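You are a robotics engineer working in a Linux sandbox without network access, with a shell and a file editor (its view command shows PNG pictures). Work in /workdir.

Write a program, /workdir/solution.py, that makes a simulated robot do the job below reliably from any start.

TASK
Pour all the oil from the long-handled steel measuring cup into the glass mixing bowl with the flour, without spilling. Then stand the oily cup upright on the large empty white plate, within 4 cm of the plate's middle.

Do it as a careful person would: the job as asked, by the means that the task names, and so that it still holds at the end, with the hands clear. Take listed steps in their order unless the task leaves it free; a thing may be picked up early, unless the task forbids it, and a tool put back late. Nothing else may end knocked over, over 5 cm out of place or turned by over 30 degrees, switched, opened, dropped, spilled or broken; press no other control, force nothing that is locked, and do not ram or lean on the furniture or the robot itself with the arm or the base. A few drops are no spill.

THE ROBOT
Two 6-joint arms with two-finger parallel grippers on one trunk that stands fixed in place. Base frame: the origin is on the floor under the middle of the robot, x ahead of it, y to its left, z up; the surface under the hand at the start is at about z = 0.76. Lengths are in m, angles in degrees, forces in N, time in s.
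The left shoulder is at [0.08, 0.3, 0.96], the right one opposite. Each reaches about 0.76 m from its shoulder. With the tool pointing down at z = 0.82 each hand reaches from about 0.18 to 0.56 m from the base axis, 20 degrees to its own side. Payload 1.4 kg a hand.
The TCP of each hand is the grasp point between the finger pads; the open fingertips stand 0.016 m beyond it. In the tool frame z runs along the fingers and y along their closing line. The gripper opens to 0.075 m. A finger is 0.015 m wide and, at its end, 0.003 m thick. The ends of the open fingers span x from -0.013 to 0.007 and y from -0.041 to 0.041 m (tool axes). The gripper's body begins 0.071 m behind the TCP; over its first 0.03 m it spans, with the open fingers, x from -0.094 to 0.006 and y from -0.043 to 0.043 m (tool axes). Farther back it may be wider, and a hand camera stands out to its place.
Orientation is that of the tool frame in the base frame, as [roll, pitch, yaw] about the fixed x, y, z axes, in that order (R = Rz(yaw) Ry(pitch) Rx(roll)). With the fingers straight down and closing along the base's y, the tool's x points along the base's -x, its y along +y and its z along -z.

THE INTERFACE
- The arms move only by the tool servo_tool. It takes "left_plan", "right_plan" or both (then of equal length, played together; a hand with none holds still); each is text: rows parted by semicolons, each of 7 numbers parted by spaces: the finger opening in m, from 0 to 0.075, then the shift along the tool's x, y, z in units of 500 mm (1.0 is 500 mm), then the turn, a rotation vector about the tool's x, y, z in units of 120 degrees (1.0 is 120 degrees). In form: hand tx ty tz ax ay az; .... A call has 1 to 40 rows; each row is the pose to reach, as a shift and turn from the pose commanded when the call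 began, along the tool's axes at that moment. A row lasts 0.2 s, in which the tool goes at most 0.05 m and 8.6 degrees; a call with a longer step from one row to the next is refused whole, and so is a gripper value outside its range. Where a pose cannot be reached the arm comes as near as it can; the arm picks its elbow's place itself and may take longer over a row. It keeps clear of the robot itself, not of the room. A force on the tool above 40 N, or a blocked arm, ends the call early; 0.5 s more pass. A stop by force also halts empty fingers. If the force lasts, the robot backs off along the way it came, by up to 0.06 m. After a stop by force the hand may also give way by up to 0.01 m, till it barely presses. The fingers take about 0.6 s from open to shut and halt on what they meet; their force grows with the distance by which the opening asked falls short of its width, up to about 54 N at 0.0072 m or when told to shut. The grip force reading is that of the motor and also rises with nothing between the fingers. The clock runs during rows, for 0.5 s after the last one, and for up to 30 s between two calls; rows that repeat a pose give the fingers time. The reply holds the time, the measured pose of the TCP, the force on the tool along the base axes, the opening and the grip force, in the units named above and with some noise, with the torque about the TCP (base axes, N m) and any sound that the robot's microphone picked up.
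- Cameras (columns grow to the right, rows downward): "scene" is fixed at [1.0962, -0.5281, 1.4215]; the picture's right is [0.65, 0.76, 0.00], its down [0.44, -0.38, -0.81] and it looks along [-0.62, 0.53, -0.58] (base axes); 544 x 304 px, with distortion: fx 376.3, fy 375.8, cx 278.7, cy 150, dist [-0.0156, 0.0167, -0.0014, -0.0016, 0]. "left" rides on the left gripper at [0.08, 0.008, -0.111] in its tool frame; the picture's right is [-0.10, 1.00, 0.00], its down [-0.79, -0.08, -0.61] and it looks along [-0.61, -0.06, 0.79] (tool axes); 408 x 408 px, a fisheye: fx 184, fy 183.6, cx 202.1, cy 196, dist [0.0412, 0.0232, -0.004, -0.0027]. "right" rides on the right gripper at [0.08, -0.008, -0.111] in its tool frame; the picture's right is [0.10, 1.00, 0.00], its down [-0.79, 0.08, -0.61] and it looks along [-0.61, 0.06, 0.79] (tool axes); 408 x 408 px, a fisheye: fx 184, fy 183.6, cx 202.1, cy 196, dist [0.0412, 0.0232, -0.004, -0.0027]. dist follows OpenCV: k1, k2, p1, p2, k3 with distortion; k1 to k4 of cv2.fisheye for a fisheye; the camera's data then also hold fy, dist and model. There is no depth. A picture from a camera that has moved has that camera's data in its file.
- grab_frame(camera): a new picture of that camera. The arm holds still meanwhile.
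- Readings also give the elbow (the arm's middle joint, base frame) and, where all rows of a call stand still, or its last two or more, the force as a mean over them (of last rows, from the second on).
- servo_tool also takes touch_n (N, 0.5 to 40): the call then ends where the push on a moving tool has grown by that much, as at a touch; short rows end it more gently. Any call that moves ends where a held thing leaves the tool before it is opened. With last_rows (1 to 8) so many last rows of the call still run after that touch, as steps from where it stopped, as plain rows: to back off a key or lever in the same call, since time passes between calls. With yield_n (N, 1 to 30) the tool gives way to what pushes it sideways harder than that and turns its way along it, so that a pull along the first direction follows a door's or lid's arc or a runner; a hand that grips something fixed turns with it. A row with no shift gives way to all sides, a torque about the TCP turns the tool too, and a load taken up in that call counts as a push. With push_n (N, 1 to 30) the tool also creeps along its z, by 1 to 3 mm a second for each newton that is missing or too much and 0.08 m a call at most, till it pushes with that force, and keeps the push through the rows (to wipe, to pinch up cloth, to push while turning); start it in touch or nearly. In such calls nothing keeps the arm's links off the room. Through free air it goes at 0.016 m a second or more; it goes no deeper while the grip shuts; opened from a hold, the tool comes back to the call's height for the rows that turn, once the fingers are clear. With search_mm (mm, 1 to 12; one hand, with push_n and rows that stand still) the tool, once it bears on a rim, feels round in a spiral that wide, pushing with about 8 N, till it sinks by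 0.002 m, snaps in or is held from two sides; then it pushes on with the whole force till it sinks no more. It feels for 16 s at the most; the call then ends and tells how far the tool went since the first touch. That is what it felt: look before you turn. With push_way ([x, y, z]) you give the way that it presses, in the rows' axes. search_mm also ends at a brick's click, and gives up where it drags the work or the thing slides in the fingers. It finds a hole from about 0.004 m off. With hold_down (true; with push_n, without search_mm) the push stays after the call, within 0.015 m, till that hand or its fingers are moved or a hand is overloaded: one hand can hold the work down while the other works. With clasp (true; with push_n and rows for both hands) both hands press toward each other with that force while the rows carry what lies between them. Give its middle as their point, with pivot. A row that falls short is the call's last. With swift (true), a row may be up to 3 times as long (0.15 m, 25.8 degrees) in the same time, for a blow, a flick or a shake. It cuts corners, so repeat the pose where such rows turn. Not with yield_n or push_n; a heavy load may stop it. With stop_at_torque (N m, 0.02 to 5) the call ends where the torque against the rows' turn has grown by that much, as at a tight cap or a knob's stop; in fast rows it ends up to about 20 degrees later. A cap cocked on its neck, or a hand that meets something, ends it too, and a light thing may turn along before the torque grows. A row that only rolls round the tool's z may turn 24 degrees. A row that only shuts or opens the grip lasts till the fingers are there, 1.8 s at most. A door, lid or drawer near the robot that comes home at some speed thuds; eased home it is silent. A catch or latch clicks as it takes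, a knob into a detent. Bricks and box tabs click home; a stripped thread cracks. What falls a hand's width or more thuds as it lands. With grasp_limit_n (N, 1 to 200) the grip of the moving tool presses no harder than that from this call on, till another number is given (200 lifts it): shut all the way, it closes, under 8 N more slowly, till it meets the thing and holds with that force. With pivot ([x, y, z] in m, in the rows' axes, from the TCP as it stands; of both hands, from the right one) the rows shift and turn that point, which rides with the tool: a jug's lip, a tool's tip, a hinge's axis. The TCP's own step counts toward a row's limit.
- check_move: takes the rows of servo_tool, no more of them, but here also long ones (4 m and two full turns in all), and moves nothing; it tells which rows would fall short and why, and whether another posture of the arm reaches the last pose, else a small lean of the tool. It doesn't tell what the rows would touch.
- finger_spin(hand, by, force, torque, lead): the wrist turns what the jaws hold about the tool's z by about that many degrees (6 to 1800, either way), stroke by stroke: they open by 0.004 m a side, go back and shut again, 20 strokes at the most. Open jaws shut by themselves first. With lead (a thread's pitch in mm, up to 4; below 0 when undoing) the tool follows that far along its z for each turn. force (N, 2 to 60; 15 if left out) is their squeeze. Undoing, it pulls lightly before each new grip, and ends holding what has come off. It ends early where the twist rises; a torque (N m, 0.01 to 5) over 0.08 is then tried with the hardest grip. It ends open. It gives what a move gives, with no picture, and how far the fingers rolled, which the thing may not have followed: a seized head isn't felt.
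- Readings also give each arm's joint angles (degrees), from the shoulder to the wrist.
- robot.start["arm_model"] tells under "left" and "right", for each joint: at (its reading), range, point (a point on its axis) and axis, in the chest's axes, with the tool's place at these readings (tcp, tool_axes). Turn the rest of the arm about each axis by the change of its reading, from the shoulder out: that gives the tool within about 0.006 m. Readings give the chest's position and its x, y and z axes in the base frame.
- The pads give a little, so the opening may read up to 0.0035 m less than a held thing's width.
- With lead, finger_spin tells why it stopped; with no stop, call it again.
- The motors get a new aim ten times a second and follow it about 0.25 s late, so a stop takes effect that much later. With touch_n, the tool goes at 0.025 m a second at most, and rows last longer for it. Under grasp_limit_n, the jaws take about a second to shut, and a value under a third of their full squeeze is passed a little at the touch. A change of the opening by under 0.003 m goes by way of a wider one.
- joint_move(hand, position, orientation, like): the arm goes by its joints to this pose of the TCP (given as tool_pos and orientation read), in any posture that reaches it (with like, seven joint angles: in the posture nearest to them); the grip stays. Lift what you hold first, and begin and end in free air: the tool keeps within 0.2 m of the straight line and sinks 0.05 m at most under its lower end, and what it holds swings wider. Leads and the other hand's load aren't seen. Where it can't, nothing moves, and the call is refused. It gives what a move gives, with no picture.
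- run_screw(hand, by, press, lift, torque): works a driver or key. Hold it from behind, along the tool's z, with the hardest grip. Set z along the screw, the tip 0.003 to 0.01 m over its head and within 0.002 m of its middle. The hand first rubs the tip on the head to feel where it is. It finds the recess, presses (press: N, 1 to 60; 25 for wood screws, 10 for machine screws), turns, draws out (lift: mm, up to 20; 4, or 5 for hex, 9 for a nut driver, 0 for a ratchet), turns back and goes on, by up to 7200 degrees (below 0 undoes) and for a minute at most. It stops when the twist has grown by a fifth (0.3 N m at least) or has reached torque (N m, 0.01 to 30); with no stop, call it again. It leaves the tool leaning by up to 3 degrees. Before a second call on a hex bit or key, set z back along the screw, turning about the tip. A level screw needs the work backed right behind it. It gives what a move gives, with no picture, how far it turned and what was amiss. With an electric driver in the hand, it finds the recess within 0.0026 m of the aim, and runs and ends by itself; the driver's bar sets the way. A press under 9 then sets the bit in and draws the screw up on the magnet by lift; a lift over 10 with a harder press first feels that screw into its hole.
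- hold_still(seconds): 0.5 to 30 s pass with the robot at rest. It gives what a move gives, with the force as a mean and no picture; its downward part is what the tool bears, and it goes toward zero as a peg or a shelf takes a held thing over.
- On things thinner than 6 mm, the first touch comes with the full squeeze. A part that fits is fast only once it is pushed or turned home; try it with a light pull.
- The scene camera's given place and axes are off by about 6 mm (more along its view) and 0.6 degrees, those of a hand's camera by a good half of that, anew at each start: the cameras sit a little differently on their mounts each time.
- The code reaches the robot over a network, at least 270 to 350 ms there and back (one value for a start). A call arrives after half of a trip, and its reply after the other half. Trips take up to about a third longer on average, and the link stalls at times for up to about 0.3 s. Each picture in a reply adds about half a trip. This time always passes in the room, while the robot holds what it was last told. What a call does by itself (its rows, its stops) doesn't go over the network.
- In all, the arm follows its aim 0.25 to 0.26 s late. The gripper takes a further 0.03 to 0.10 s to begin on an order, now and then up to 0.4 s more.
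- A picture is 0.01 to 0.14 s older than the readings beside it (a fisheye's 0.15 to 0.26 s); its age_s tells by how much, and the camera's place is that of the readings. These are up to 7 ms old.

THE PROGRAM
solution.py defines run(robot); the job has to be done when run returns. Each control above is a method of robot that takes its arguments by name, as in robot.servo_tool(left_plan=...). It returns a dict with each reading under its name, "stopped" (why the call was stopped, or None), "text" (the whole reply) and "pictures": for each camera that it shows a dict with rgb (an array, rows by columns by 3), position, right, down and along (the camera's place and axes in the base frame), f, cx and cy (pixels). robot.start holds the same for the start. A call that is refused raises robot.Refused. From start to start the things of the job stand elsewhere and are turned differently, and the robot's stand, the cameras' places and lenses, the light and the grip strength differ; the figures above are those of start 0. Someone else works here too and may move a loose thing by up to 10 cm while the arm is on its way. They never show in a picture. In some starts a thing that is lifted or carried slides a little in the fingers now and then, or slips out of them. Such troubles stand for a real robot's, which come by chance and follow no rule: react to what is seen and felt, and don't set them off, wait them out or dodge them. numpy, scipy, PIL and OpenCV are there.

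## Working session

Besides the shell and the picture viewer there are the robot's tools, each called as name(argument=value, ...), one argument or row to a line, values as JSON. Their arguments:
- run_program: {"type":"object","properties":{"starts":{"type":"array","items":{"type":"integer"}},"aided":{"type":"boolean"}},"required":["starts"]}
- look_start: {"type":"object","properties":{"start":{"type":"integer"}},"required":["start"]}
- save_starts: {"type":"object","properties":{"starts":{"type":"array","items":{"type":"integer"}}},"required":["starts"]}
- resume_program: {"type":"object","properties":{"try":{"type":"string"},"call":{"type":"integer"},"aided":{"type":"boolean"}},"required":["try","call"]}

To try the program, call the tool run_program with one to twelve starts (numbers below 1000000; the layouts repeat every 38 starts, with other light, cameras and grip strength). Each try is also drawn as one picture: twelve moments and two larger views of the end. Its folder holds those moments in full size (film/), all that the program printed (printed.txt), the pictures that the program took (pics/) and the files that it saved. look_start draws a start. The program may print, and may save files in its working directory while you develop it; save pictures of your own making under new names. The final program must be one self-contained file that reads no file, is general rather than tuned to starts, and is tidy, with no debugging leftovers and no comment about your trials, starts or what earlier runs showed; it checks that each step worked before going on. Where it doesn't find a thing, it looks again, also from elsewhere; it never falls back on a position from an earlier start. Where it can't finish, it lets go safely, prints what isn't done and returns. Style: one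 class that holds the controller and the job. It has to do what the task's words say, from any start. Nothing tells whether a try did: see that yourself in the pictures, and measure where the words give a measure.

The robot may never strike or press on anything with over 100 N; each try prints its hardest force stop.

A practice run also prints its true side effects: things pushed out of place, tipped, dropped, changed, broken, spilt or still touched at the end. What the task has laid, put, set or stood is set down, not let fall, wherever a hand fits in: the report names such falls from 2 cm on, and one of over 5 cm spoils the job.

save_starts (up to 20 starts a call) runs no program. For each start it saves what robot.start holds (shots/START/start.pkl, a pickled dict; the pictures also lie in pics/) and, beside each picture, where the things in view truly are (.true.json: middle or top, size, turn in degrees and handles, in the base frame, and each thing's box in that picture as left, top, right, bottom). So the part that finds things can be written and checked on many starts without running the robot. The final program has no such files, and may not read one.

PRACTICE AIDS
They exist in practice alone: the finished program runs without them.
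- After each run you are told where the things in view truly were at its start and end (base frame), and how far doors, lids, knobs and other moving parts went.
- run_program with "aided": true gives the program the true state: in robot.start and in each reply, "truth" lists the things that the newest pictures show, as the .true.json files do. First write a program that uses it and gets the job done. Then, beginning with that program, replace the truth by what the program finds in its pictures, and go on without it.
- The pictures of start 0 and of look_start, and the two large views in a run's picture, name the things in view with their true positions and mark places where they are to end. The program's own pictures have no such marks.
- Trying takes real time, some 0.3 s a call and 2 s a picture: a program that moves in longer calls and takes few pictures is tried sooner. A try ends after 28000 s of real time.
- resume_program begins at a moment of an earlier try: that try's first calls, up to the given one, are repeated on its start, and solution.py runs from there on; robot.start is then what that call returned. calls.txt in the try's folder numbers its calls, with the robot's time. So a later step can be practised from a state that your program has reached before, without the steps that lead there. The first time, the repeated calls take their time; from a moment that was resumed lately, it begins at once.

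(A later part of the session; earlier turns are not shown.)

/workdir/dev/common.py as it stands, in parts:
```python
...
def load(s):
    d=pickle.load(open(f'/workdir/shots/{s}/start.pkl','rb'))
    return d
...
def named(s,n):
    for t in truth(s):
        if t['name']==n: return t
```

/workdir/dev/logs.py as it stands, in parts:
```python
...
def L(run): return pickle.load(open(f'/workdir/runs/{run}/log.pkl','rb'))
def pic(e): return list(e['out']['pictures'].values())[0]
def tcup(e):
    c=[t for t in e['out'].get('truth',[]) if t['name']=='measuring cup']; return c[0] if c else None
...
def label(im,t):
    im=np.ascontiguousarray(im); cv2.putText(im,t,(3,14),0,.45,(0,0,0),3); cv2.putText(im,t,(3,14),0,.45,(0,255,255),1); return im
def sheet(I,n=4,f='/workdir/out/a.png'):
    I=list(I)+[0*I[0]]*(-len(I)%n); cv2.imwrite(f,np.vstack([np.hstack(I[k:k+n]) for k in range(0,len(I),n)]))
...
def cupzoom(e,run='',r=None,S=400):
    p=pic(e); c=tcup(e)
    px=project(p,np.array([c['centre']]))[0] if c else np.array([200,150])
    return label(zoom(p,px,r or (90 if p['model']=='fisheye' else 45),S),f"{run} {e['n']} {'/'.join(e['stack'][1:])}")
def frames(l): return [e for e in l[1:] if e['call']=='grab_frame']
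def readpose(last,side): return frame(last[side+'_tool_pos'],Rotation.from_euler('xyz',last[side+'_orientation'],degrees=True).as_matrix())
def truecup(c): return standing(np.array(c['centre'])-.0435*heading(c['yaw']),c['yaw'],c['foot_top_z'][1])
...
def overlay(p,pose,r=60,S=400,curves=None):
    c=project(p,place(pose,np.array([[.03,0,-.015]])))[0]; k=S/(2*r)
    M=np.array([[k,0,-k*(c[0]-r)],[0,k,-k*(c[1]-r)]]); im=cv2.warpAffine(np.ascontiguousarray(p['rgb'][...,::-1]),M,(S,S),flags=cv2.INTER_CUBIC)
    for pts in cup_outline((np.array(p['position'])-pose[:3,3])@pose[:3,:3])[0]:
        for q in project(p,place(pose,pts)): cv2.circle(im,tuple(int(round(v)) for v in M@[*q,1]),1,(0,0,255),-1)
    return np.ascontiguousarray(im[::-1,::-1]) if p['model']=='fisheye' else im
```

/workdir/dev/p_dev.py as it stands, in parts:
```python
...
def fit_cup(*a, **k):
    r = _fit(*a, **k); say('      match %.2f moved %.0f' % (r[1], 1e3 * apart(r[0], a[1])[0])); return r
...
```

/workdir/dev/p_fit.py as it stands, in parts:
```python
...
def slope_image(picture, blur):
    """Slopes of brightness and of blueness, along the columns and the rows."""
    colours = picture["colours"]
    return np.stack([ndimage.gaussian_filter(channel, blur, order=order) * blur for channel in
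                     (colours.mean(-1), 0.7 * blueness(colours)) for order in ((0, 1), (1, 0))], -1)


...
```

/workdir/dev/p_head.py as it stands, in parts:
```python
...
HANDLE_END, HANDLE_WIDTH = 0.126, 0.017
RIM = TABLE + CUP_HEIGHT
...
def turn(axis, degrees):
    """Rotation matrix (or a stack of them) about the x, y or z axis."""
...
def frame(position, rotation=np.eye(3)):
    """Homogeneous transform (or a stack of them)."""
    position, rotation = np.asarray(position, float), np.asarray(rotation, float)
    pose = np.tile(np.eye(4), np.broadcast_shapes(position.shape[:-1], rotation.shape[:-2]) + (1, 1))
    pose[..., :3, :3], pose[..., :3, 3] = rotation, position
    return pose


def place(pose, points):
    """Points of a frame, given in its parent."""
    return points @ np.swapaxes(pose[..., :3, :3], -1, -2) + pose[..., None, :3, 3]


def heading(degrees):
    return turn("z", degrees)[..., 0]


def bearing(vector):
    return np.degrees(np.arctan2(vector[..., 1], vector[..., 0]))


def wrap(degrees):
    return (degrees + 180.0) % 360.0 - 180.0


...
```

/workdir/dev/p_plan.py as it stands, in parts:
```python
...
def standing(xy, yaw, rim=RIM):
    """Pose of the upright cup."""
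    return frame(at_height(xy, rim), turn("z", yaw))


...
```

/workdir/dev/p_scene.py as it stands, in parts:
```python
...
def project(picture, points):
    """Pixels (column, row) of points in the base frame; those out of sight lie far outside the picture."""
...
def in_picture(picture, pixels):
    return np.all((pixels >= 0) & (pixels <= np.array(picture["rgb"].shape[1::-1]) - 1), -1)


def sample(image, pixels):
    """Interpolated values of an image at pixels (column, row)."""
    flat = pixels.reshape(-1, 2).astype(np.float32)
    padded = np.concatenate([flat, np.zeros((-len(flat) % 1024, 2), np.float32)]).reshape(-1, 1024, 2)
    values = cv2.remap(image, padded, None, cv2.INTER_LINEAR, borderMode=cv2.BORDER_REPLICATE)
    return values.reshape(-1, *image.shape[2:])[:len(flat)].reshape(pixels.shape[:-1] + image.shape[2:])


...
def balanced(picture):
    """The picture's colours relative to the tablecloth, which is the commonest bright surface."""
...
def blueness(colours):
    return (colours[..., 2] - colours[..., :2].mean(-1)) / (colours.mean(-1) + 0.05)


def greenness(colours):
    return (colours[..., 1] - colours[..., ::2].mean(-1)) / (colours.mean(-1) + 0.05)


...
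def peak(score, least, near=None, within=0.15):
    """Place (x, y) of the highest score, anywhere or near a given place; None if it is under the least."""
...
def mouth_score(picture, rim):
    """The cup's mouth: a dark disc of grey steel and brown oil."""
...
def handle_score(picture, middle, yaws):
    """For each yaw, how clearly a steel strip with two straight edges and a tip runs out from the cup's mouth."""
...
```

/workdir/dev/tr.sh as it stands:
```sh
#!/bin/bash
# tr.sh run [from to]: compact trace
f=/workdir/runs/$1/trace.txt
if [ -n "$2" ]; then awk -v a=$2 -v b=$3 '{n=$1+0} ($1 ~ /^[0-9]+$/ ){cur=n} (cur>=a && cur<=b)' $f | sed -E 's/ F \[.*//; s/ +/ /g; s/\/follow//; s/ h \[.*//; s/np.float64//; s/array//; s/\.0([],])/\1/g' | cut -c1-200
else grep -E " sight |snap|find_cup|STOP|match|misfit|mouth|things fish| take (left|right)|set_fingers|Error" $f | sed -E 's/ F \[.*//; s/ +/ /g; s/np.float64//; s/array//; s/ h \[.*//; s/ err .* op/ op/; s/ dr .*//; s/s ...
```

```bash
cd /workdir && ls runs | tail -20 && for r in 012_start1 012_start6 012_start33; do echo == $r; dev/tr.sh $r; done
```

```text
010_start33
010_start37
010_start5
010_start6
011_start12
011_start13
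011_start153
011_start18
011_start2
011_start23
011_start3
011_start39
011_start4
011_start75
011_start8
011_start9
012_start0
012_start1
012_start33
012_start6
== 012_start1
 7 t14 search find_cup (([524.4, -24.6, 812. ]), (178.5))
 7 t14 mouth (([0., 0., 0.]), 'oil 0.53')
 7 t14 take take left handle az -2 tilt 54
 9 t23 take find_cup (([524.4, -24.6, 812. ]), (178.5))
 match 0.75 moved 17; misfit 0.42; match 0.68 moved 6; misfit 0.62; match 0.56 moved 6; misfit 0.67; 15 t33 take sight True cup [514. -19.5 812. ] 178.4 offsets [ 0.1 1.5 0.1 -2. 0.3 -1.4] shift [-10.4 5.1 0. ] TRUE [469. -12. 786.] yaw 179.0 tilt 0
 18 t41 set_fingers l 5 pos [432.2 -17.2 805. ] op 18.1
 22 t45  [466.3 -16. 827.1] 178 tilt 1 TRUE [464. -10. 827.] yaw 179.0 tilt 1
 23 t45 mouth (([-0.4, 0.5, 0. ]), 'oil 0.55')
 26 t54 pour  [694.5 122.7 925.4] 142 tilt 1 TRUE [686. 125. 928.] yaw 143.0 tilt 2
 28 t54 has_stayed things fish {'bowl': [741, 67], 'dish': [716, -103]}
 31 t63 pour  [684.1 50.6 906.9] -180 tilt 0 TRUE [678. 56. 908.] yaw -178.0 tilt 1
 44 t102  [683.6 51.8 924.3] -179 tilt 0 TRUE [677. 56. 925.] yaw -178.0 tilt 1
 45 t102 mouth None
 48 t110 set_on_plate  [ 388.8 -195.6 854.3] 124 tilt 0 TRUE [ 387. -187. 851.] yaw 125.0 tilt 1
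 50 t110 has_stayed things fish {'dish': [721, -132], 'bottle': [799, -60]}
 53 t120 set_down  [ 524.5 -109.2 834.7] 120 tilt 1 TRUE [ 520. -105. 834.] yaw 121.0 tilt 1
 62 t132 set_down  [ 530.5 -114.7 786.6] 120 tilt 1 TRUE [ 527. -110. 787.] yaw 121.0 tilt 1
 63 t134 set_fingers l 5 pos [511.4 -80.9 805. ] op 41.3
 66 t144 search find_cup (([ 554.4, -154.4, 812. ]), (121.5))
 66 t144 mouth (([0., 0., 0.]), 'oil 0.00')
 66 t144 take take left handle az -59 tilt 54
 68 t151 take find_cup None
 match 0.64 moved 9; misfit 0.56; match 0.65 moved 3; misfit 0.48; match 0.67 moved 3; misfit 0.53; 74 t161 take sight True cup [ 553. -151.7 812. ] 120.8 offsets [ 0.1 2.1 0.4 -2.8 0. -2.1] shift [-11.9 7.8 0. ] TRUE [ 527. -110. 786.] yaw 120.0 tilt 0
 77 t170 set_fingers l 5 pos [511.4 -81.2 804.1] op 17.8
 81 t174  [ 525.9 -110.5 828.6] 121 tilt 1 TRUE [ 524. -104. 828.] yaw 121.0 tilt 1
 82 t174 mouth None
 85 t179 set_on_plate  [ 335.4 -104.6 854.5] 124 tilt 0 TRUE [336. -97. 848.] yaw 125.0 tilt 0
 87 t179 has_stayed things fish {'plate': [356, -137], 'bowl': [736, 54], 'dish': [705, -126], 'bottle': [835, -42]}
 95 t192 set_on_plate  [ 345.6 -120.3 797.4] 125 tilt 1 TRUE [ 347. -116. 792.] yaw 125.0 tilt 1
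 96 t192 set_on_plate mouth (([ 9. , -4.9, 0. ]), 'oil 0.00')
107 t207 set_on_plate  [ 344.9 -121.1 791.5] 124 tilt 1 TRUE [ 340. -113. 792.] yaw 125.0 tilt 1
108 t207 set_on_plate mouth (([ 1.2, -1.2, 0. ]), 'oil 0.00')
109 t211 set_fingers l 5 pos [316.4 -84.8 814.2] op 41.9
112 t220 search find_cup (([ 365.5, -154.4, 818. ]), (126.0))
112 t220 mouth (([0., 0., 0.]), 'oil 0.00')
== 012_start6
 7 t14 search find_cup (([652.4, 12.5, 812. ]), (145.5))
 7 t14 mouth (([0., 0., 0.]), 'oil 0.55')
 7 t14 take take left handle az -35 tilt 58
 9 t22 take find_cup (([652.4, 12.5, 812. ]), (145.5))
 match 0.75 moved 18; misfit 0.37; match 0.68 moved 2; misfit 0.28; match 0.63 moved 4; misfit 0.34; 15 t33 take sight True cup [663.7 1.6 812. ] 146.4 offsets [ 0.2 -0.8 0. -0.4 0. -0.3] shift [ 11.3 -10.8 0. ] TRUE [617. 34. 786.] yaw 146.0 tilt 0
 18 t42 set_fingers l 5 pos [597.1 46.1 804.8] op 16.9
 23 t48  [619.5 30.5 827.4] 146 tilt 1 TRUE [607. 33. 826.] yaw 148.0 tilt 1
 24 t48 mouth (([ 0. , -4.6, 0. ]), 'oil 0.53')
 27 t56 pour  [ 609.7 -219.8 926. ] 136 tilt 10 TRUE [ 597. -216. 919.] yaw 138.0 tilt 10
 32 t68 pour  [ 611.9 -221.3 906.3] 137 tilt 10 TRUE [ 597. -217. 898.] yaw 138.0 tilt 7
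 45 t109  [ 612.1 -221. 921.2] 136 tilt 10 TRUE [ 592. -211. 911.] yaw 137.0 tilt 7
 46 t109 mouth None
 49 t118 set_on_plate  [678. 244. 854.8] 175 tilt 1 TRUE [650. 241. 853.] yaw 176.0 tilt 4
 59 t132 set_on_plate  [688.8 240.5 797.8] 175 tilt 1 TRUE [661. 240. 797.] yaw 176.0 tilt 4
 60 t132 set_on_plate mouth (([-15.5, -6.1, 0. ]), 'oil 0.00')
 72 t149 set_on_plate  [690.4 243.2 791.6] 175 tilt 1 TRUE [680. 245. 797.] yaw 176.0 tilt 4
 73 t149 set_on_plate mouth (([ 2.8, -1.2, 0. ]), 'oil 0.00')
 74 t152 set_fingers l 5 pos [670.1 251.4 815.6] op 42.0
 77 t160 search find_cup (([732.1, 234.3, 818. ]), (175.5))
 77 t160 mouth (([0., 0., 0.]), 'oil 0.00')
== 012_start33
 7 t15 search find_cup (([628. , -89.5, 812. ]), (33.0))
 7 t15 mouth (([0., 0., 0.]), 'oil 0.63')
 7 t15 take take right rim az -30 tilt 42
 9 t30 take find_cup (([628. , -89.5, 812. ]), (33.0))
 match 0.77 moved 15; misfit 0.97; match 0.80 moved 3; misfit 0.67; match 0.77 moved 4; misfit 0.55; 15 t40 take sight True cup [644.8 -84. 812. ] 31.3 offsets [ 0.2 -0.1 -0.7 -2.5 -1.1 0.4] shift [16.9 5.5 0. ] TRUE [668. -58. 786.] yaw 33.0 tilt 0
 18 t49 set_fingers r 5 pos [ 633.4 -114.8 804.8] op 5.3
 22 t53  [673.2 -66.4 822.7] 31 tilt 1 TRUE [659. -66. 820.] yaw 33.0 tilt 4
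 23 t53 mouth None
 27 t69 set_down  [551.1 33.6 835.1] 120 tilt 1 TRUE [537. 39. 832.] yaw 121.0 tilt 6
 36 t81 set_down  [554.8 39.9 788.4] 120 tilt 1 TRUE [542. 44. 787.] yaw 121.0 tilt 6
 37 t83 set_fingers r 5 pos [607.1 -9.7 807.5] op 42.4
 40 t93 search find_cup (([577.3, 6.4, 812. ]), (119.99999999999999))
 40 t93 mouth (([0., 0., 0.]), 'oil 0.66')
 40 t93 take take left handle az -60 tilt 58
 42 t102 take find_cup (([577.3, 6.4, 812. ]), (119.99999999999999))
 match 0.72 moved 19; misfit 0.59; match 0.66 moved 5; misfit 0.52; match 0.55 moved 5; misfit 0.57; 48 t112 take sight True cup [562.3 4.1 812. ] 121.0 offsets [ 0.4 1.1 0.3 1.4 -0.7 -3.1] shift [1.9 3.3 0. ] TRUE [543. 45. 786.] yaw 121.0 tilt 0
 52 t121 set_fingers l 5 pos [519.4 74.3 802.9] op 17.8
 56 t126  [534.5 44.7 828.7] 121 tilt 0 TRUE [543. 51. 827.] yaw 122.0 tilt 1
 57 t126 mouth (([7.4, 4.7, 0. ]), 'oil 0.66')
 60 t134 pour  [ 578.6 -235.6 919.6] 122 tilt 9 TRUE [ 587. -224. 912.] yaw 122.0 tilt 3
 65 t139 pour  [ 569.7 -242.3 896.2] 123 tilt 10 TRUE [ 579. -231. 886.] yaw 123.0 tilt 3
 78 t179  [ 568.6 -240.6 914.3] 123 tilt 9 TRUE [ 570. -226. 903.] yaw 122.0 tilt 5
 79 t179 mouth (([ 9.6, 29.5, 0. ]), 'oil 0.00')
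 82 t187 set_on_plate  [639.1 179.7 854.8] 168 tilt 1 TRUE [636. 181. 848.] yaw 167.0 tilt 12
 91 t199 set_on_plate  [646.7 175.2 810.5] 168 tilt 1 TRUE [646. 178. 805.] yaw 167.0 tilt 11
 92 t199 set_on_plate mouth (([ 3.7, -0.6, 0. ]), 'oil 0.00')
 93 t202 set_fingers l 5 pos [606.1 183.5 824.4] op 42.2
 96 t210 search find_cup (([683.4, 165. , 818. ]), (165.0))
 96 t210 mouth (([0., 0., 0.]), 'oil 0.00')
```

```bash
cd /workdir && dev/tr.sh 012_start0
```

```text
 7 t14 search find_cup (([707.3, 37.3, 812. ]), (16.5))
 7 t14 mouth (([0., 0., 0.]), 'oil 0.26')
 7 t14 take take left rim az -42 tilt 56
 9 t28 take find_cup (([707.3, 37.3, 812. ]), (16.5))
 match 0.84 moved 26; misfit 0.20; match 0.83 moved 2; misfit 0.22; match 0.78 moved 2; misfit 0.25; 15 t39 take sight True cup [709.4 30. 812. ] 15.8 offsets [0.4 0.5 0.6 0.1 1.4 1. ] shift [ 2.1 -7.3 0. ] TRUE [753. 35. 786.] yaw 16.0 tilt 0
 20 t50 set_fingers l 5 pos [692.4 2.4 806.7] op 6.4
 24 t55  [743.2 43.3 826.3] 16 tilt 1 TRUE [747. 29. 826.] yaw 11.0 tilt 4
 25 t55 mouth None
 STOP 26 stopped in row 20 (left hand): the held thing left the tool; the commanded pose is now the measured one
 27 t68 set_fingers l 5 pos [583.4 16.9 861.8] op 42.1
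 30 t77 search find_cup (([600.4, 20.6, 812. ]), (-123.00000000000001))
 30 t77 mouth (([0., 0., 0.]), 'oil 0.33')
 30 t77 take take left rim az 3 tilt 50
 32 t92 take find_cup (([600.6, 20.9, 812. ]), (-130.5))
 match 0.63 moved 3; misfit 0.22; match 0.64 moved 1; misfit 0.22; match 0.65 moved 5; misfit 0.39; 38 t102 take sight True cup [601.2 17.4 812. ] -121.9 offsets [0.4 0.4 0.7 0.2 1.1 0.9] shift [ 2.9 -10.5 0. ] TRUE [638. 40. 786.] yaw 40.0 tilt 0
 41 t110 set_fingers l 5 pos [608.3 50.7 806.3] op 5.3
 45 t115  [567.3 -13.4 821.2] -122 tilt 2 TRUE [631. 47. 823.] yaw 51.0 tilt 2
 46 t115 mouth (([10.4, -9.2, 0. ]), 'oil 0.29')
 49 t124 set_down  [552.9 37.8 833.1] -160 tilt 0 TRUE [644. 44. 835.] yaw 13.0 tilt 2
 58 t136 set_down  [562.1 34.8 785.8] -160 tilt 1 TRUE [654. 40. 790.] yaw 13.0 tilt 3
 59 t139 set_fingers l 5 pos [630.4 70.9 807.9] op 42.3
 62 t147 search find_cup (([607.9, 33.3, 812. ]), (13.5))
 62 t147 mouth (([0., 0., 0.]), 'oil 0.33')
 62 t147 take take left rim az -76 tilt 42
 64 t161 take find_cup (([608.2, 33.5, 812. ]), (13.5))
 match 0.71 moved 3; misfit 0.11; match 0.71 moved 3; misfit 0.18; match 0.71 moved 2; misfit 0.22; 70 t171 take sight True cup [608. 37.6 812. ] 12.8 offsets [0.3 0.3 0.7 0.3 1.5 0.9] shift [ 3. -6.3 0. ] TRUE [654. 41. 786.] yaw 14.0 tilt 0
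 73 t179 set_fingers l 5 pos [576.7 24.1 802. ] op 5.3
 77 t184  [642.8 49.9 827.9] 13 tilt 1 TRUE [646. 25. 814.] yaw 0.0 tilt 7
 78 t184 mouth None
 82 t201 set_down  [532.9 91.1 835.6] 110 tilt 1 TRUE [555. 91. 822.] yaw 96.0 tilt 7
 92 t215 set_down  [537.5 90.5 798.3] 110 tilt 1 TRUE [559. 89. 787.] yaw 97.0 tilt 6
 93 t217 set_fingers l 5 pos [568.2 22.4 814. ] op 41.6
 96 t226 search find_cup (([562.3, 56.1, 812. ]), (94.5))
 96 t226 mouth (([0., 0., 0.]), 'oil 0.26')
 96 t226 take take left handle az -86 tilt 50
 98 t235 take find_cup (([562.2, 56.3, 812. ]), (94.5))
 match 0.73 moved 6; misfit 0.43; match 0.73 moved 3; misfit 0.33; match 0.62 moved 1; misfit 0.28;104 t246 take sight True cup [557. 48.7 812. ] 96.5 offsets [ 0.5 -0.1 0.6 1.3 0.4 -0.1] shift [ -2.3 -13.7 0. ] TRUE [563. 88. 786.] yaw 95.0 tilt 0
107 t254 set_fingers l 5 pos [547.9 130.6 802.7] op 17.3
111 t258  [546.2 93.9 828.5] 96 tilt 1 TRUE [552. 90. 827.] yaw 96.0 tilt 1
112 t258 mouth (([-2.2, -2.1, 0. ]), 'oil 0.20')
115 t267 pour  [ 597.5 -187.5 918.6] 126 tilt 9 TRUE [ 598. -190. 913.] yaw 126.0 tilt 6
119 t271 pour  [ 602.8 -187. 894. ] 126 tilt 9 TRUE [ 601. -192. 888.] yaw 126.0 tilt 7
132 t312  [ 604.6 -186.4 921. ] 126 tilt 10 TRUE [ 594. -183. 912.] yaw 126.0 tilt 4
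133 t312 mouth (([ 3.4, -10.8, 0. ]), 'oil 0.00')
136 t320 set_on_plate  [593.2 216. 851.5] 171 tilt 0 TRUE [580. 210. 850.] yaw 171.0 tilt 15
145 t332 set_on_plate  [605.8 211.1 809.2] 171 tilt 1 TRUE [593. 207. 809.] yaw 171.0 tilt 13
146 t332 set_on_plate mouth (([-14.2, 7.4, 0. ]), 'oil 0.00')
159 t352 set_on_plate  [605.6 209.6 791.4] 171 tilt 1 TRUE [611. 199. 808.] yaw 171.0 tilt 13
160 t352 set_on_plate mouth (([ 2.7, -1. , 0. ]), 'oil 0.00')
161 t355 set_fingers l 5 pos [583.8 207.6 823.3] op 42.6
164 t362 search find_cup (([641.5, 197.6, 818. ]), (-31.5))
164 t362 mouth (([0., 0., 0.]), 'oil 0.00')
164 t362 take take left rim az -10 tilt 34
166 t394 take find_cup (([641.5, 197.7, 818. ]), (-31.5))
 match 0.56 moved 3; misfit 0.27; match 0.52 moved 2; match 0.55 moved 2; misfit 0.26;172 t405 take sight True cup [640.8 198.8 818. ] -31.4 offsets [ 0.4 -0. 0.7 1.6 0.9 0.8] shift [ -3. -12.6 0. ] TRUE [609. 200. 792.] yaw 170.0 tilt 0
176 t414 set_fingers l 5 pos [641.1 164.8 808.7] op 5.0
180 t419  [669.3 173.4 830.5] -32 tilt 1 TRUE [607. 200. 827.] yaw 165.0 tilt 5
181 t419 mouth None
184 t434 set_down  [477.2 284.7 831.5] -110 tilt 1 TRUE [508. 351. 828.] yaw 85.0 tilt 5
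194 t447 set_down  [484.3 284.5 780.3] -110 tilt 0 TRUE [516. 352. 776.] yaw 85.0 tilt 6
195 t450 set_fingers l 5 pos [464.9 318.5 794. ] op 42.4
198 t459 search find_cup None
201 t468 search things fish {'plate': [619, 205], 'bowl': [616, -232], 'dish': [494, -89], 'bottle': [453, -237]}
201 t468 search find_cup None
204 t476 search things fish {'plate': [641, 208], 'dish': [507, -99], 'bottle': [464, -255]}
204 t476 search find_cup None
205 t476 search find_cup None
208 t486 search things fish {'plate': [619, 206], 'bowl': [616, -232], 'dish': [494, -89], 'bottle': [453, -237]}
208 t486 search find_cup None
211 t494 search things fish {'plate': [641, 209], 'bowl': [965, 311], 'dish': [507, -98], 'bottle': [464, -255]}
211 t494 search find_cup None
```

View /workdir/start0/pics/000_scene.png

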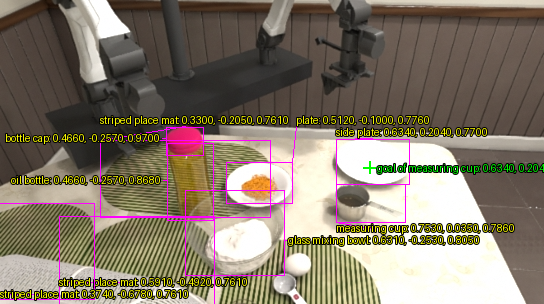

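```bash
cd /workdir/dev && cat > t_h1.py <<'E'
from logs import *
l=L('012_start0'); I=[]
for e in frames(l):
    if e['n'] in (30,32,164,166,34,168,7,62): I.append(cupzoom(e,S=380))
sheet(I)
E
python3 t_h1.py
```

```text
(no output)
```

View /workdir/out/a.png

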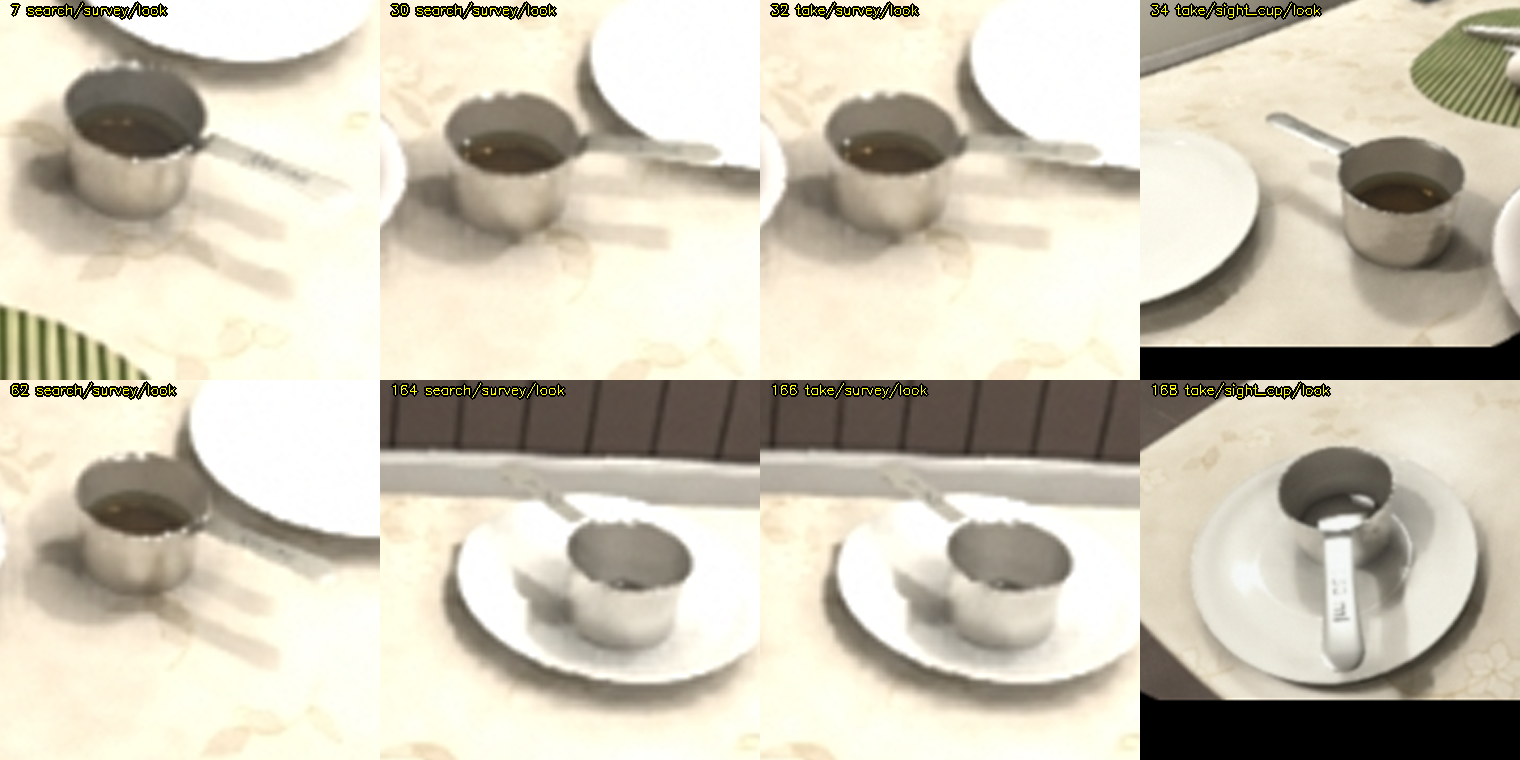

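```bash
cd /workdir/dev && cat > t_h2.py <<'E'
from logs import *
I=[]
for run,ns in (('012_start0',(23,76,110,131,135,144)),('012_start33',(21,55,59,77,81,90))):
  l=L(run)
  for e in frames(l):
    if e['n'] in ns and e['kw']['camera']!='scene':
        p=pic(e); st=e['state']; side=st['side']
        cup=readpose(e['last'],side)@np.linalg.inv(st['grip'])
        I.append(label(overlay(p,cup,r=75,S=380),f"{run} {e['n']} {'/'.join(e['stack'][1:])}"))
sheet(I)
E
python3 t_h2.py
```

```text
(no output)
```

View /workdir/out/a.png

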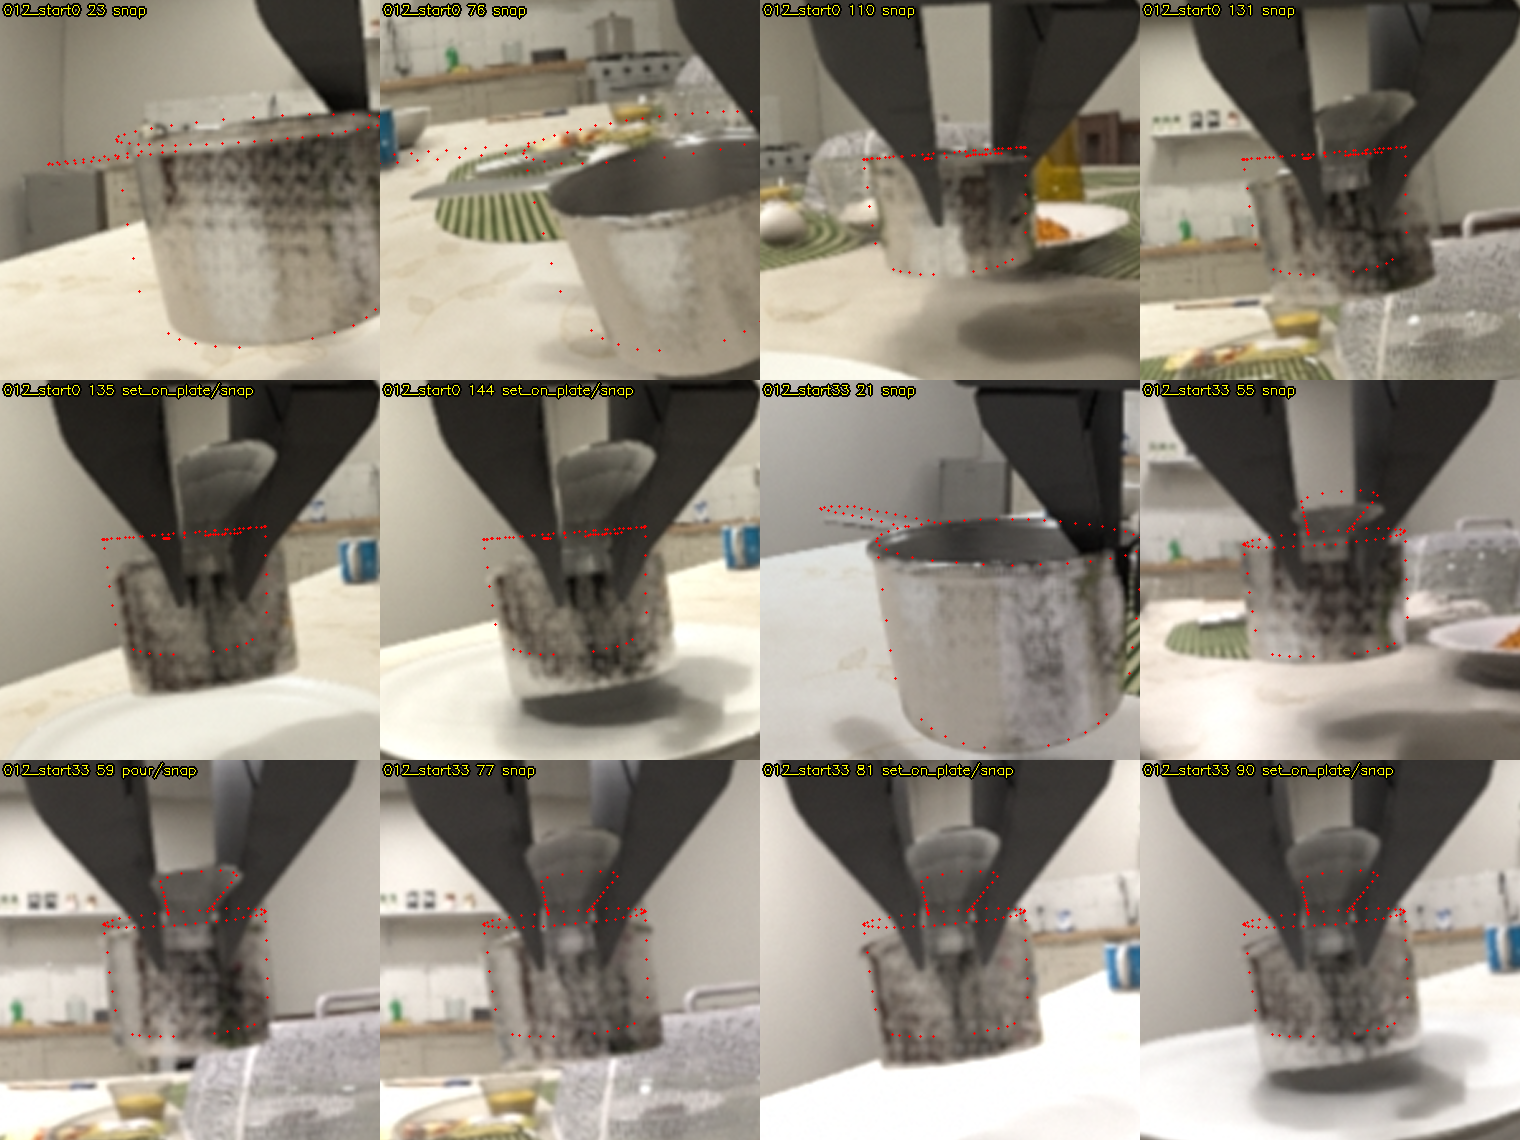

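```bash
cd /workdir/dev && cat common.py | head -30; python3 - <<'E'
from logs import *
import collections
c=collections.Counter()
for f in sorted(glob.glob('/workdir/runs/*/log.pkl')):
    run=f.split('/')[-2]
    try: l=L(run)
    except Exception as ex: print(run,ex); continue
    fr=frames(l)
    print(run,len(fr),sum(e['kw']['camera']=='scene' for e in fr),sum('snap' in e.get('stack',[]) and e['kw']['camera']!='scene' for e in fr),end=' | ')
l=L('012_start0'); print(); print(tcup(frames(l)[5]))
E
du -sh /workdir/runs; df -h /workdir | tail -1
```

```text
import pickle, json, numpy as np, cv2, glob, os
def load(s):
    d=pickle.load(open(f'/workdir/shots/{s}/start.pkl','rb'))
    return d
def truth(s,cam=None):
    out={}
    L=[]
    for c in (['scene','left','right'] if cam is None else [cam]):
        for t in json.load(open(f'/workdir/shots/{s}/pics/000_{c}.true.json'))['things']:
            k=(t['name'],tuple(t['centre']))
            if k not in out: out[k]=t; L.append(t)
    return L
def named(s,n):
    for t in truth(s):
        if t['name']==n: return t
744M	/workdir/runs
/dev/vda        252G  2.4G   79G   3% /Traceback (most recent call last):
  File "<stdin>", line 8, in <module>
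  File "/workdir/dev/logs.py", line 19, in frames
    def frames(l): return [e for e in l[1:] if e['call']=='grab_frame']
                                               ~^^^^^^^^
TypeError: tuple indices must be integers or slices, not str
```

```bash
cd /workdir/dev && cat > mk_sets.py <<'E'
# builds out/standing.pkl (pictures with a standing cup + truth) and out/held.pkl (hand pictures of the held cup)
from logs import *
import common
S=[];H=[]
for f in sorted(glob.glob('/workdir/runs/0*/log.pkl')):
    run=f.split('/')[-2]
    if run<'009': continue
    l=L(run)
    try: fr=frames(l)
    except Exception: print('skip',run); continue
    for e in fr:
        c=tcup(e)
        if not c: continue
        st=e.get('state',{}); cam=e['kw']['camera']; p=dict(pic(e))
        held=st.get('grip') is not None and st.get('side')
        if not held and c['tilt']<=1 and c['foot_top_z'][1]<.821: S.append(dict(tag=f"{run}:{e['n']}",p=p,c=c,cam=cam,stack=e.get('stack',[])))
        if held and cam==st['side']: H.append(dict(tag=f"{run}:{e['n']}",p=p,c=c,hand=readpose(e['last'],cam),grip=st['grip'],side=cam,stack=e['stack'],offsets=st.get('offsets',{}).get(cam)))
for s in sorted(int(d) for d in os.listdir('/workdir/shots') if d.isdigit()):
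    c=common.named(s,'measuring cup')
    S.append(dict(tag=f"shot{s}",p=dict(common.load(s)['pictures']['scene']),c=c,cam='scene',stack=['start']))
pickle.dump(S,open('/workdir/out/standing.pkl','wb')); pickle.dump(H,open('/workdir/out/held.pkl','wb'))
print(len(S),sum(x['cam']=='scene' for x in S),len(H)); print(H[5]['c'])
E
python3 mk_sets.py
```

```text
413 173 132
{'name': 'measuring cup', 'centre': [0.745, 0.03, 0.835], 'size': [0.165, 0.078, 0.052], 'yaw': 15.0, 'tilt': 1, 'foot_top_z': [0.807, 0.863], 'handles': [[0.793, 0.043, 0.858]]}
```

```bash
cd /workdir/dev && cat > t_h3.py <<'E'
from logs import *
S=pickle.load(open('/workdir/out/standing.pkl','rb'))
D=[]
for x in S:
    p=x['p']; p['colours']=balanced(p); p['hidden']=np.zeros(p['rgb'].shape[:2],np.uint8)
    T=truecup(x['c']); rim=T[2,3]
    if x['cam']=='scene':
        xy=peak(mouth_score(p,rim),0.4,T[:2,3],0.05)
        if xy is None: print('nomouth',x['tag'],x['stack'][-3:]); continue
        pose=standing(xy,x['c']['yaw'],rim); m=0
    else:
        if p['position'][2]-rim<0.08: continue
        pose,m=fit_cup(p,T,0.015,3.0)
        if m<0.55: continue
    D.append(dict(x,pose=pose,m=m))
pickle.dump(D,open('/workdir/out/standing2.pkl','wb')); print(len(D))
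E
time python3 t_h3.py
```

```text
nomouth 012_start0:198 ['search', 'survey', 'look']
nomouth 012_start1:68 ['take', 'survey', 'look']
359
real	6m6.230s
user	5m15.459s
sys	0m25.913s
```

```bash
cd /workdir/dev && cat > t_h4.py <<'E'
from logs import *
D=pickle.load(open('/workdir/out/standing2.pkl','rb'))
yaws=np.arange(-180,180,1.5)
def test(f,name,show=False):
    for kind in ('scene','hand'):
        R=[]
        for x in D:
            if (x['cam']=='scene')!=(kind=='scene'): continue
            s=f(x['p'],x['pose'])
            ty=x['c']['yaw'] if kind=='scene' else bearing(x['pose'][:3,0])
            d=np.abs(wrap(yaws-ty)); R.append((s[d<6].max(),s[d>14].max(),x['tag'],wrap(yaws[np.argmax(s)]-ty),wrap(yaws[d<25][np.argmax(s[d<25])]-ty)))
        t,fl=np.array([r[0] for r in R]),np.array([r[1] for r in R])
        print(name,kind,len(R),'wrong',int((t<=fl).sum()),'true pct',np.percentile(t,[0,2,10,50])*100,'false pct',np.percentile(fl,[50,90,98,100])*100,'margin',np.percentile(t-fl,[0,2,5,10,50])*100,'gated err',np.percentile(np.abs([r[4] for r in R]),[50,95,100]))
        if show: print('  ',[(r[2],round(r[0],2),round(r[1],2),round(r[3])) for r in sorted(R,key=lambda r:r[0]-r[1])[:8]])
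def old(p,pose): return handle_score(p,pose[:3,3],yaws)
if __name__=='__main__': test(old,'old',True)
E
time python3 t_h4.py | sed 's/np.float..//g'
```

```text
old scene 171 wrong 8 true pct [44.6 53.9 67.1 79.7] false pct [46.7 59.1 67.7 82.8] margin [-12.9  -5.9   4.1  10.2  33.1] gated err [0.5 2.  4. ]
   [('010_start33:99', (0.69), (0.82), 80), ('010_start33:89', (0.7), (0.83), 80), ('010_start33:109', (0.7), (0.82), 80), ('010_start0:158', (0.47), (0.55), 84), ('012_start0:30', (0.45), (0.47), -163), ('012_start0:166', (0.6), (0.61), 158), ('012_start0:164', (0.59), (0.6), 158), ('012_start0:32', (0.45), (0.45), -170)]
old hand 188 wrong 26 true pct [18.9 29.  47.7 81.9] false pct [51.1 63.  70.4 72.5] margin [-53.  -23.2 -17.2  -5.6  29.4] gated err [ 1.3  5.4 23.8]
   [('011_start3:12', (0.19), (0.72), 41), ('011_start12:27', (0.21), (0.64), -39), ('011_start2:24', (0.3), (0.55), -51), ('011_start3:20', (0.27), (0.51), -62), ('010_start33:139', (0.46), (0.69), 145), ('011_start12:29', (0.39), (0.61), -31), ('010_start10:26', (0.3), (0.49), -138), ('011_start2:12', (0.37), (0.56), -32)]
real	0m46.786s
user	0m37.979s
sys	0m8.762s
```

```bash
cd /workdir/dev && cat > t_h5.py <<'E'
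from t_h4 import *
def edges(picture, slopes, curves, poses, softness):
    pixels = project(picture, place(poses, curves.reshape(-1, 3))).reshape(poses.shape[:-2] + curves.shape[:2] + (2,))
    tangent = np.gradient(pixels, axis=-2)
    tangent /= np.linalg.norm(tangent, axis=-1, keepdims=True) + 1e-9
    slope = sample(slopes, pixels) * in_picture(picture, pixels)[..., None]
    across = slope[..., 1::2] * tangent[..., :1] - slope[..., ::2] * tangent[..., 1:]
    size = np.linalg.norm(slope, axis=-1, keepdims=True)
    return (across * np.linalg.norm(across, axis=-1, keepdims=True) / (size + 1e-9) / (size + softness)).mean(-2)
def feats(p,pose,blur=0.8,soft=0.012):
    share=np.linspace(.1,.9,5)
    root, tip = np.array([0.045, 0.0, -0.0015]), np.array([HANDLE_END - HANDLE_WIDTH / 2, 0.0, -0.001])
    curves=[]
    for side in (1,-1):
        e=np.linspace(root + [0, side * 0.44 * HANDLE_WIDTH, 0], tip + [0, side * 0.5 * HANDLE_WIDTH, 0], 15)
        curves+=list(e.reshape(3,5,3))
    curves.append(tip + HANDLE_WIDTH / 2 * heading(140 * (share - 0.5)))
    for side in (1,-1): curves.append(np.linspace([.135,side*.5*HANDLE_WIDTH,0],[.155,side*.5*HANDLE_WIDTH,0],5))
    for side in (1,-1): curves.append(np.linspace([.06,side*1.1*HANDLE_WIDTH,0],[.115,side*1.1*HANDLE_WIDTH,0],5))
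    curves=np.array(curves)
    offs=np.array([[a,b,0] for a in (-.003,0,.003) for b in (-.003,-.0015,0,.0015,.003)])
    y0=bearing(pose[:3,0])
    poses=(pose@frame(np.zeros(3),turn('z',yaws-y0)))[:,None]@frame(offs)
    a=edges(p,slope_image(p,blur),curves,poses,soft)
    m=np.linalg.norm(a,axis=-1)
    pts=np.array([[x,y,0] for x in np.linspace(.048,.118,12) for y in (-.003,0,.003)])
    col=sample(p['colours'],project(p,place(poses,pts)))
    steel=np.clip(0.5+blueness(col)/0.06,0,1).mean(-1)
    colourful=np.clip((np.abs(greenness(col))-0.04)/0.08,0,1).mean(-1)
    dark=np.clip((0.45-col.mean(-1))/0.2,0,1).mean(-1)
    L_,R_=m[...,:3],m[...,3:6]
    bar=-(a[...,:3,:]*a[...,3:6,:]).sum(-1).mean(-1)
    return np.stack([(L_+R_).mean(-1)/2,np.minimum(L_,R_).mean(-1),np.minimum(L_,R_).min(-1),(L_+R_)[...,0]/2,m[...,6],m[...,7:9].mean(-1),m[...,9:11].mean(-1),bar,steel,colourful,dark],-1).astype(np.float32)
names='mean min minmin root tip beyond beside bar steel colourful dark'.split()
if __name__=='__main__':
    F=[feats(x['p'],x['pose']) for x in D]
    pickle.dump(F,open('/workdir/out/hf.pkl','wb'))
E
time python3 t_h5.py; cat > t_h6.py <<'E'
from t_h4 import *
from t_h5 import names
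F=np.array(pickle.load(open('/workdir/out/hf.pkl','rb')))
ty=np.array([x['c']['yaw'] if x['cam']=='scene' else bearing(x['pose'][:3,0]) for x in D])
d=np.abs(wrap(yaws[None]-ty[:,None])); sc=np.array([x['cam']=='scene' for x in D])
def marg(w):
    s=(F@np.asarray(w,np.float32)).max(-1); return np.where(d<6,s,-9).max(1),np.where(d>14,s,-9).max(1)
def rep(w,n=''):
    t,f=marg(w); print(n,dict(zip(names,np.round(w,2).tolist())))
    for k,m in (('scene',sc),('hand',~sc)): print('  ',k,'wrong',(t<=f)[m].sum(),'true',np.percentile(t[m],[0,2,10,50])*100,'false',np.percentile(f[m],[50,90,98,100])*100,'margin',np.percentile((t-f)[m],[0,2,5,10,50])*100,[D[i]['tag'] for i in np.where(m)[0][np.argsort((t-f)[m])[:5]]])
if __name__=='__main__':
    w=np.array([.3,.3,0,0,.2,0,0,0,.2,-.3,0.]); rep(w)
    for it in range(60):
        s=F@w.astype(np.float32); S=s.reshape(len(D),-1); FF=F.reshape(len(D),-1,len(w)); dd=np.repeat(d,F.shape[2],1)
        it_=np.where(dd<6,S,-9).argmax(1); if_=np.where(dd>14,S,-9).argmax(1); df=FF[np.arange(len(D)),it_]-FF[np.arange(len(D)),if_]
        g=(df/(1+np.exp((df@w)/.04))[:,None]).sum(0); w=w+.03*g/np.linalg.norm(g)*(1-it/70); w*=.55/np.linalg.norm(w)
    rep(w)
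E
time python3 t_h6.py
```

```text
 {'mean': 0.3, 'min': 0.3, 'minmin': 0.0, 'root': 0.0, 'tip': 0.2, 'beyond': 0.0, 'beside': 0.0, 'bar': 0.0, 'steel': 0.2, 'colourful': -0.3, 'dark': 0.0}
   scene wrong 1 true [39.1 45.5 62.6 74.9] false [46.2 58.8 62.2 62.8] margin [-8.8  3.   5.8  8.5 28.6] ['010_start0:158', 'shot16', '012_start0:164', '012_start0:166', 'shot62']
   hand wrong 27 true [ 8.3 20.3 37.3 70.4] false [39.6 53.7 61.4 67.1] margin [-41.1 -23.9 -14.   -7.8  30. ] ['011_start3:12', '011_start12:27', '010_start33:115', '011_start3:20', '010_start10:26']
 {'mean': 0.17, 'min': 0.12, 'minmin': 0.05, 'root': 0.17, 'tip': 0.13, 'beyond': -0.2, 'beside': -0.22, 'bar': 0.18, 'steel': 0.13, 'colourful': -0.2, 'dark': 0.18}
   scene wrong 3 true [19.6 28.1 46.9 64.9] false [25.7 34.8 41.9 45.1] margin [-4.   2.4  9.4 16.9 39.3] ['012_start0:62', '010_start0:158', '012_start0:64', '012_start0:164', '012_start0:166']
   hand wrong 4 true [21.4 28.3 36.5 51.5] false [25.6 34.5 41.8 47.1] margin [-11.8   0.4   1.4   5.8  25.3] ['010_start5:88', '011_start3:12', '010_start1:10', '010_start33:139', '010_start5:99']
real	1m17.132s
user	1m7.222s
sys	0m10.274s

real	0m5.050s
user	0m3.770s
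sys	0m1.340s
```

```bash
cd /workdir/dev && cat > t_h7.py <<'E'
from t_h6 import *
w=np.array([.2,.2,0,.1,.15,-.15,-.2,.15,.15,-.2,0.]); rep(w)
t,f=marg(w); s=(F@w.astype(np.float32)).max(-1); I=[]
keep=[i for i in np.argsort(t-f) if not sc[i] and not D[i]['tag'].startswith('011')][:8]+[i for i in np.argsort(t-f) if sc[i]][:4]
for i in keep:
    x=D[i]; fy=yaws[np.argmax(np.where(d[i]>14,s[i],-9))]
    I.append(label(overlay(x['p'],standing(x['pose'][:2,3],fy,x['pose'][2,3]),r=50 if sc[i] else 100,S=380),f"{x['tag']} t{t[i]:.2f} f{f[i]:.2f} h{x['p']['position'][2]-RIM:.2f}"))
sheet(I)
E
python3 t_h7.py
```

```text
 {'mean': 0.2, 'min': 0.2, 'minmin': 0.0, 'root': 0.1, 'tip': 0.15, 'beyond': -0.15, 'beside': -0.2, 'bar': 0.15, 'steel': 0.15, 'colourful': -0.2, 'dark': 0.0}
   scene wrong 1 true [25.4 30.3 48.9 62.6] false [28.2 37.7 44.4 46.6] margin [-5.5  3.   7.5 15.5 35.6] ['010_start0:158', '012_start0:62', '012_start0:164', '012_start0:166', '012_start0:64']
   hand wrong 13 true [11.3 22.  32.4 53.7] false [26.1 36.  43.9 49.1] margin [-21.9  -9.1  -1.9   1.7  27.3] ['011_start3:12', '011_start12:27', '010_start5:88', '010_start10:26', '011_start3:20']
```

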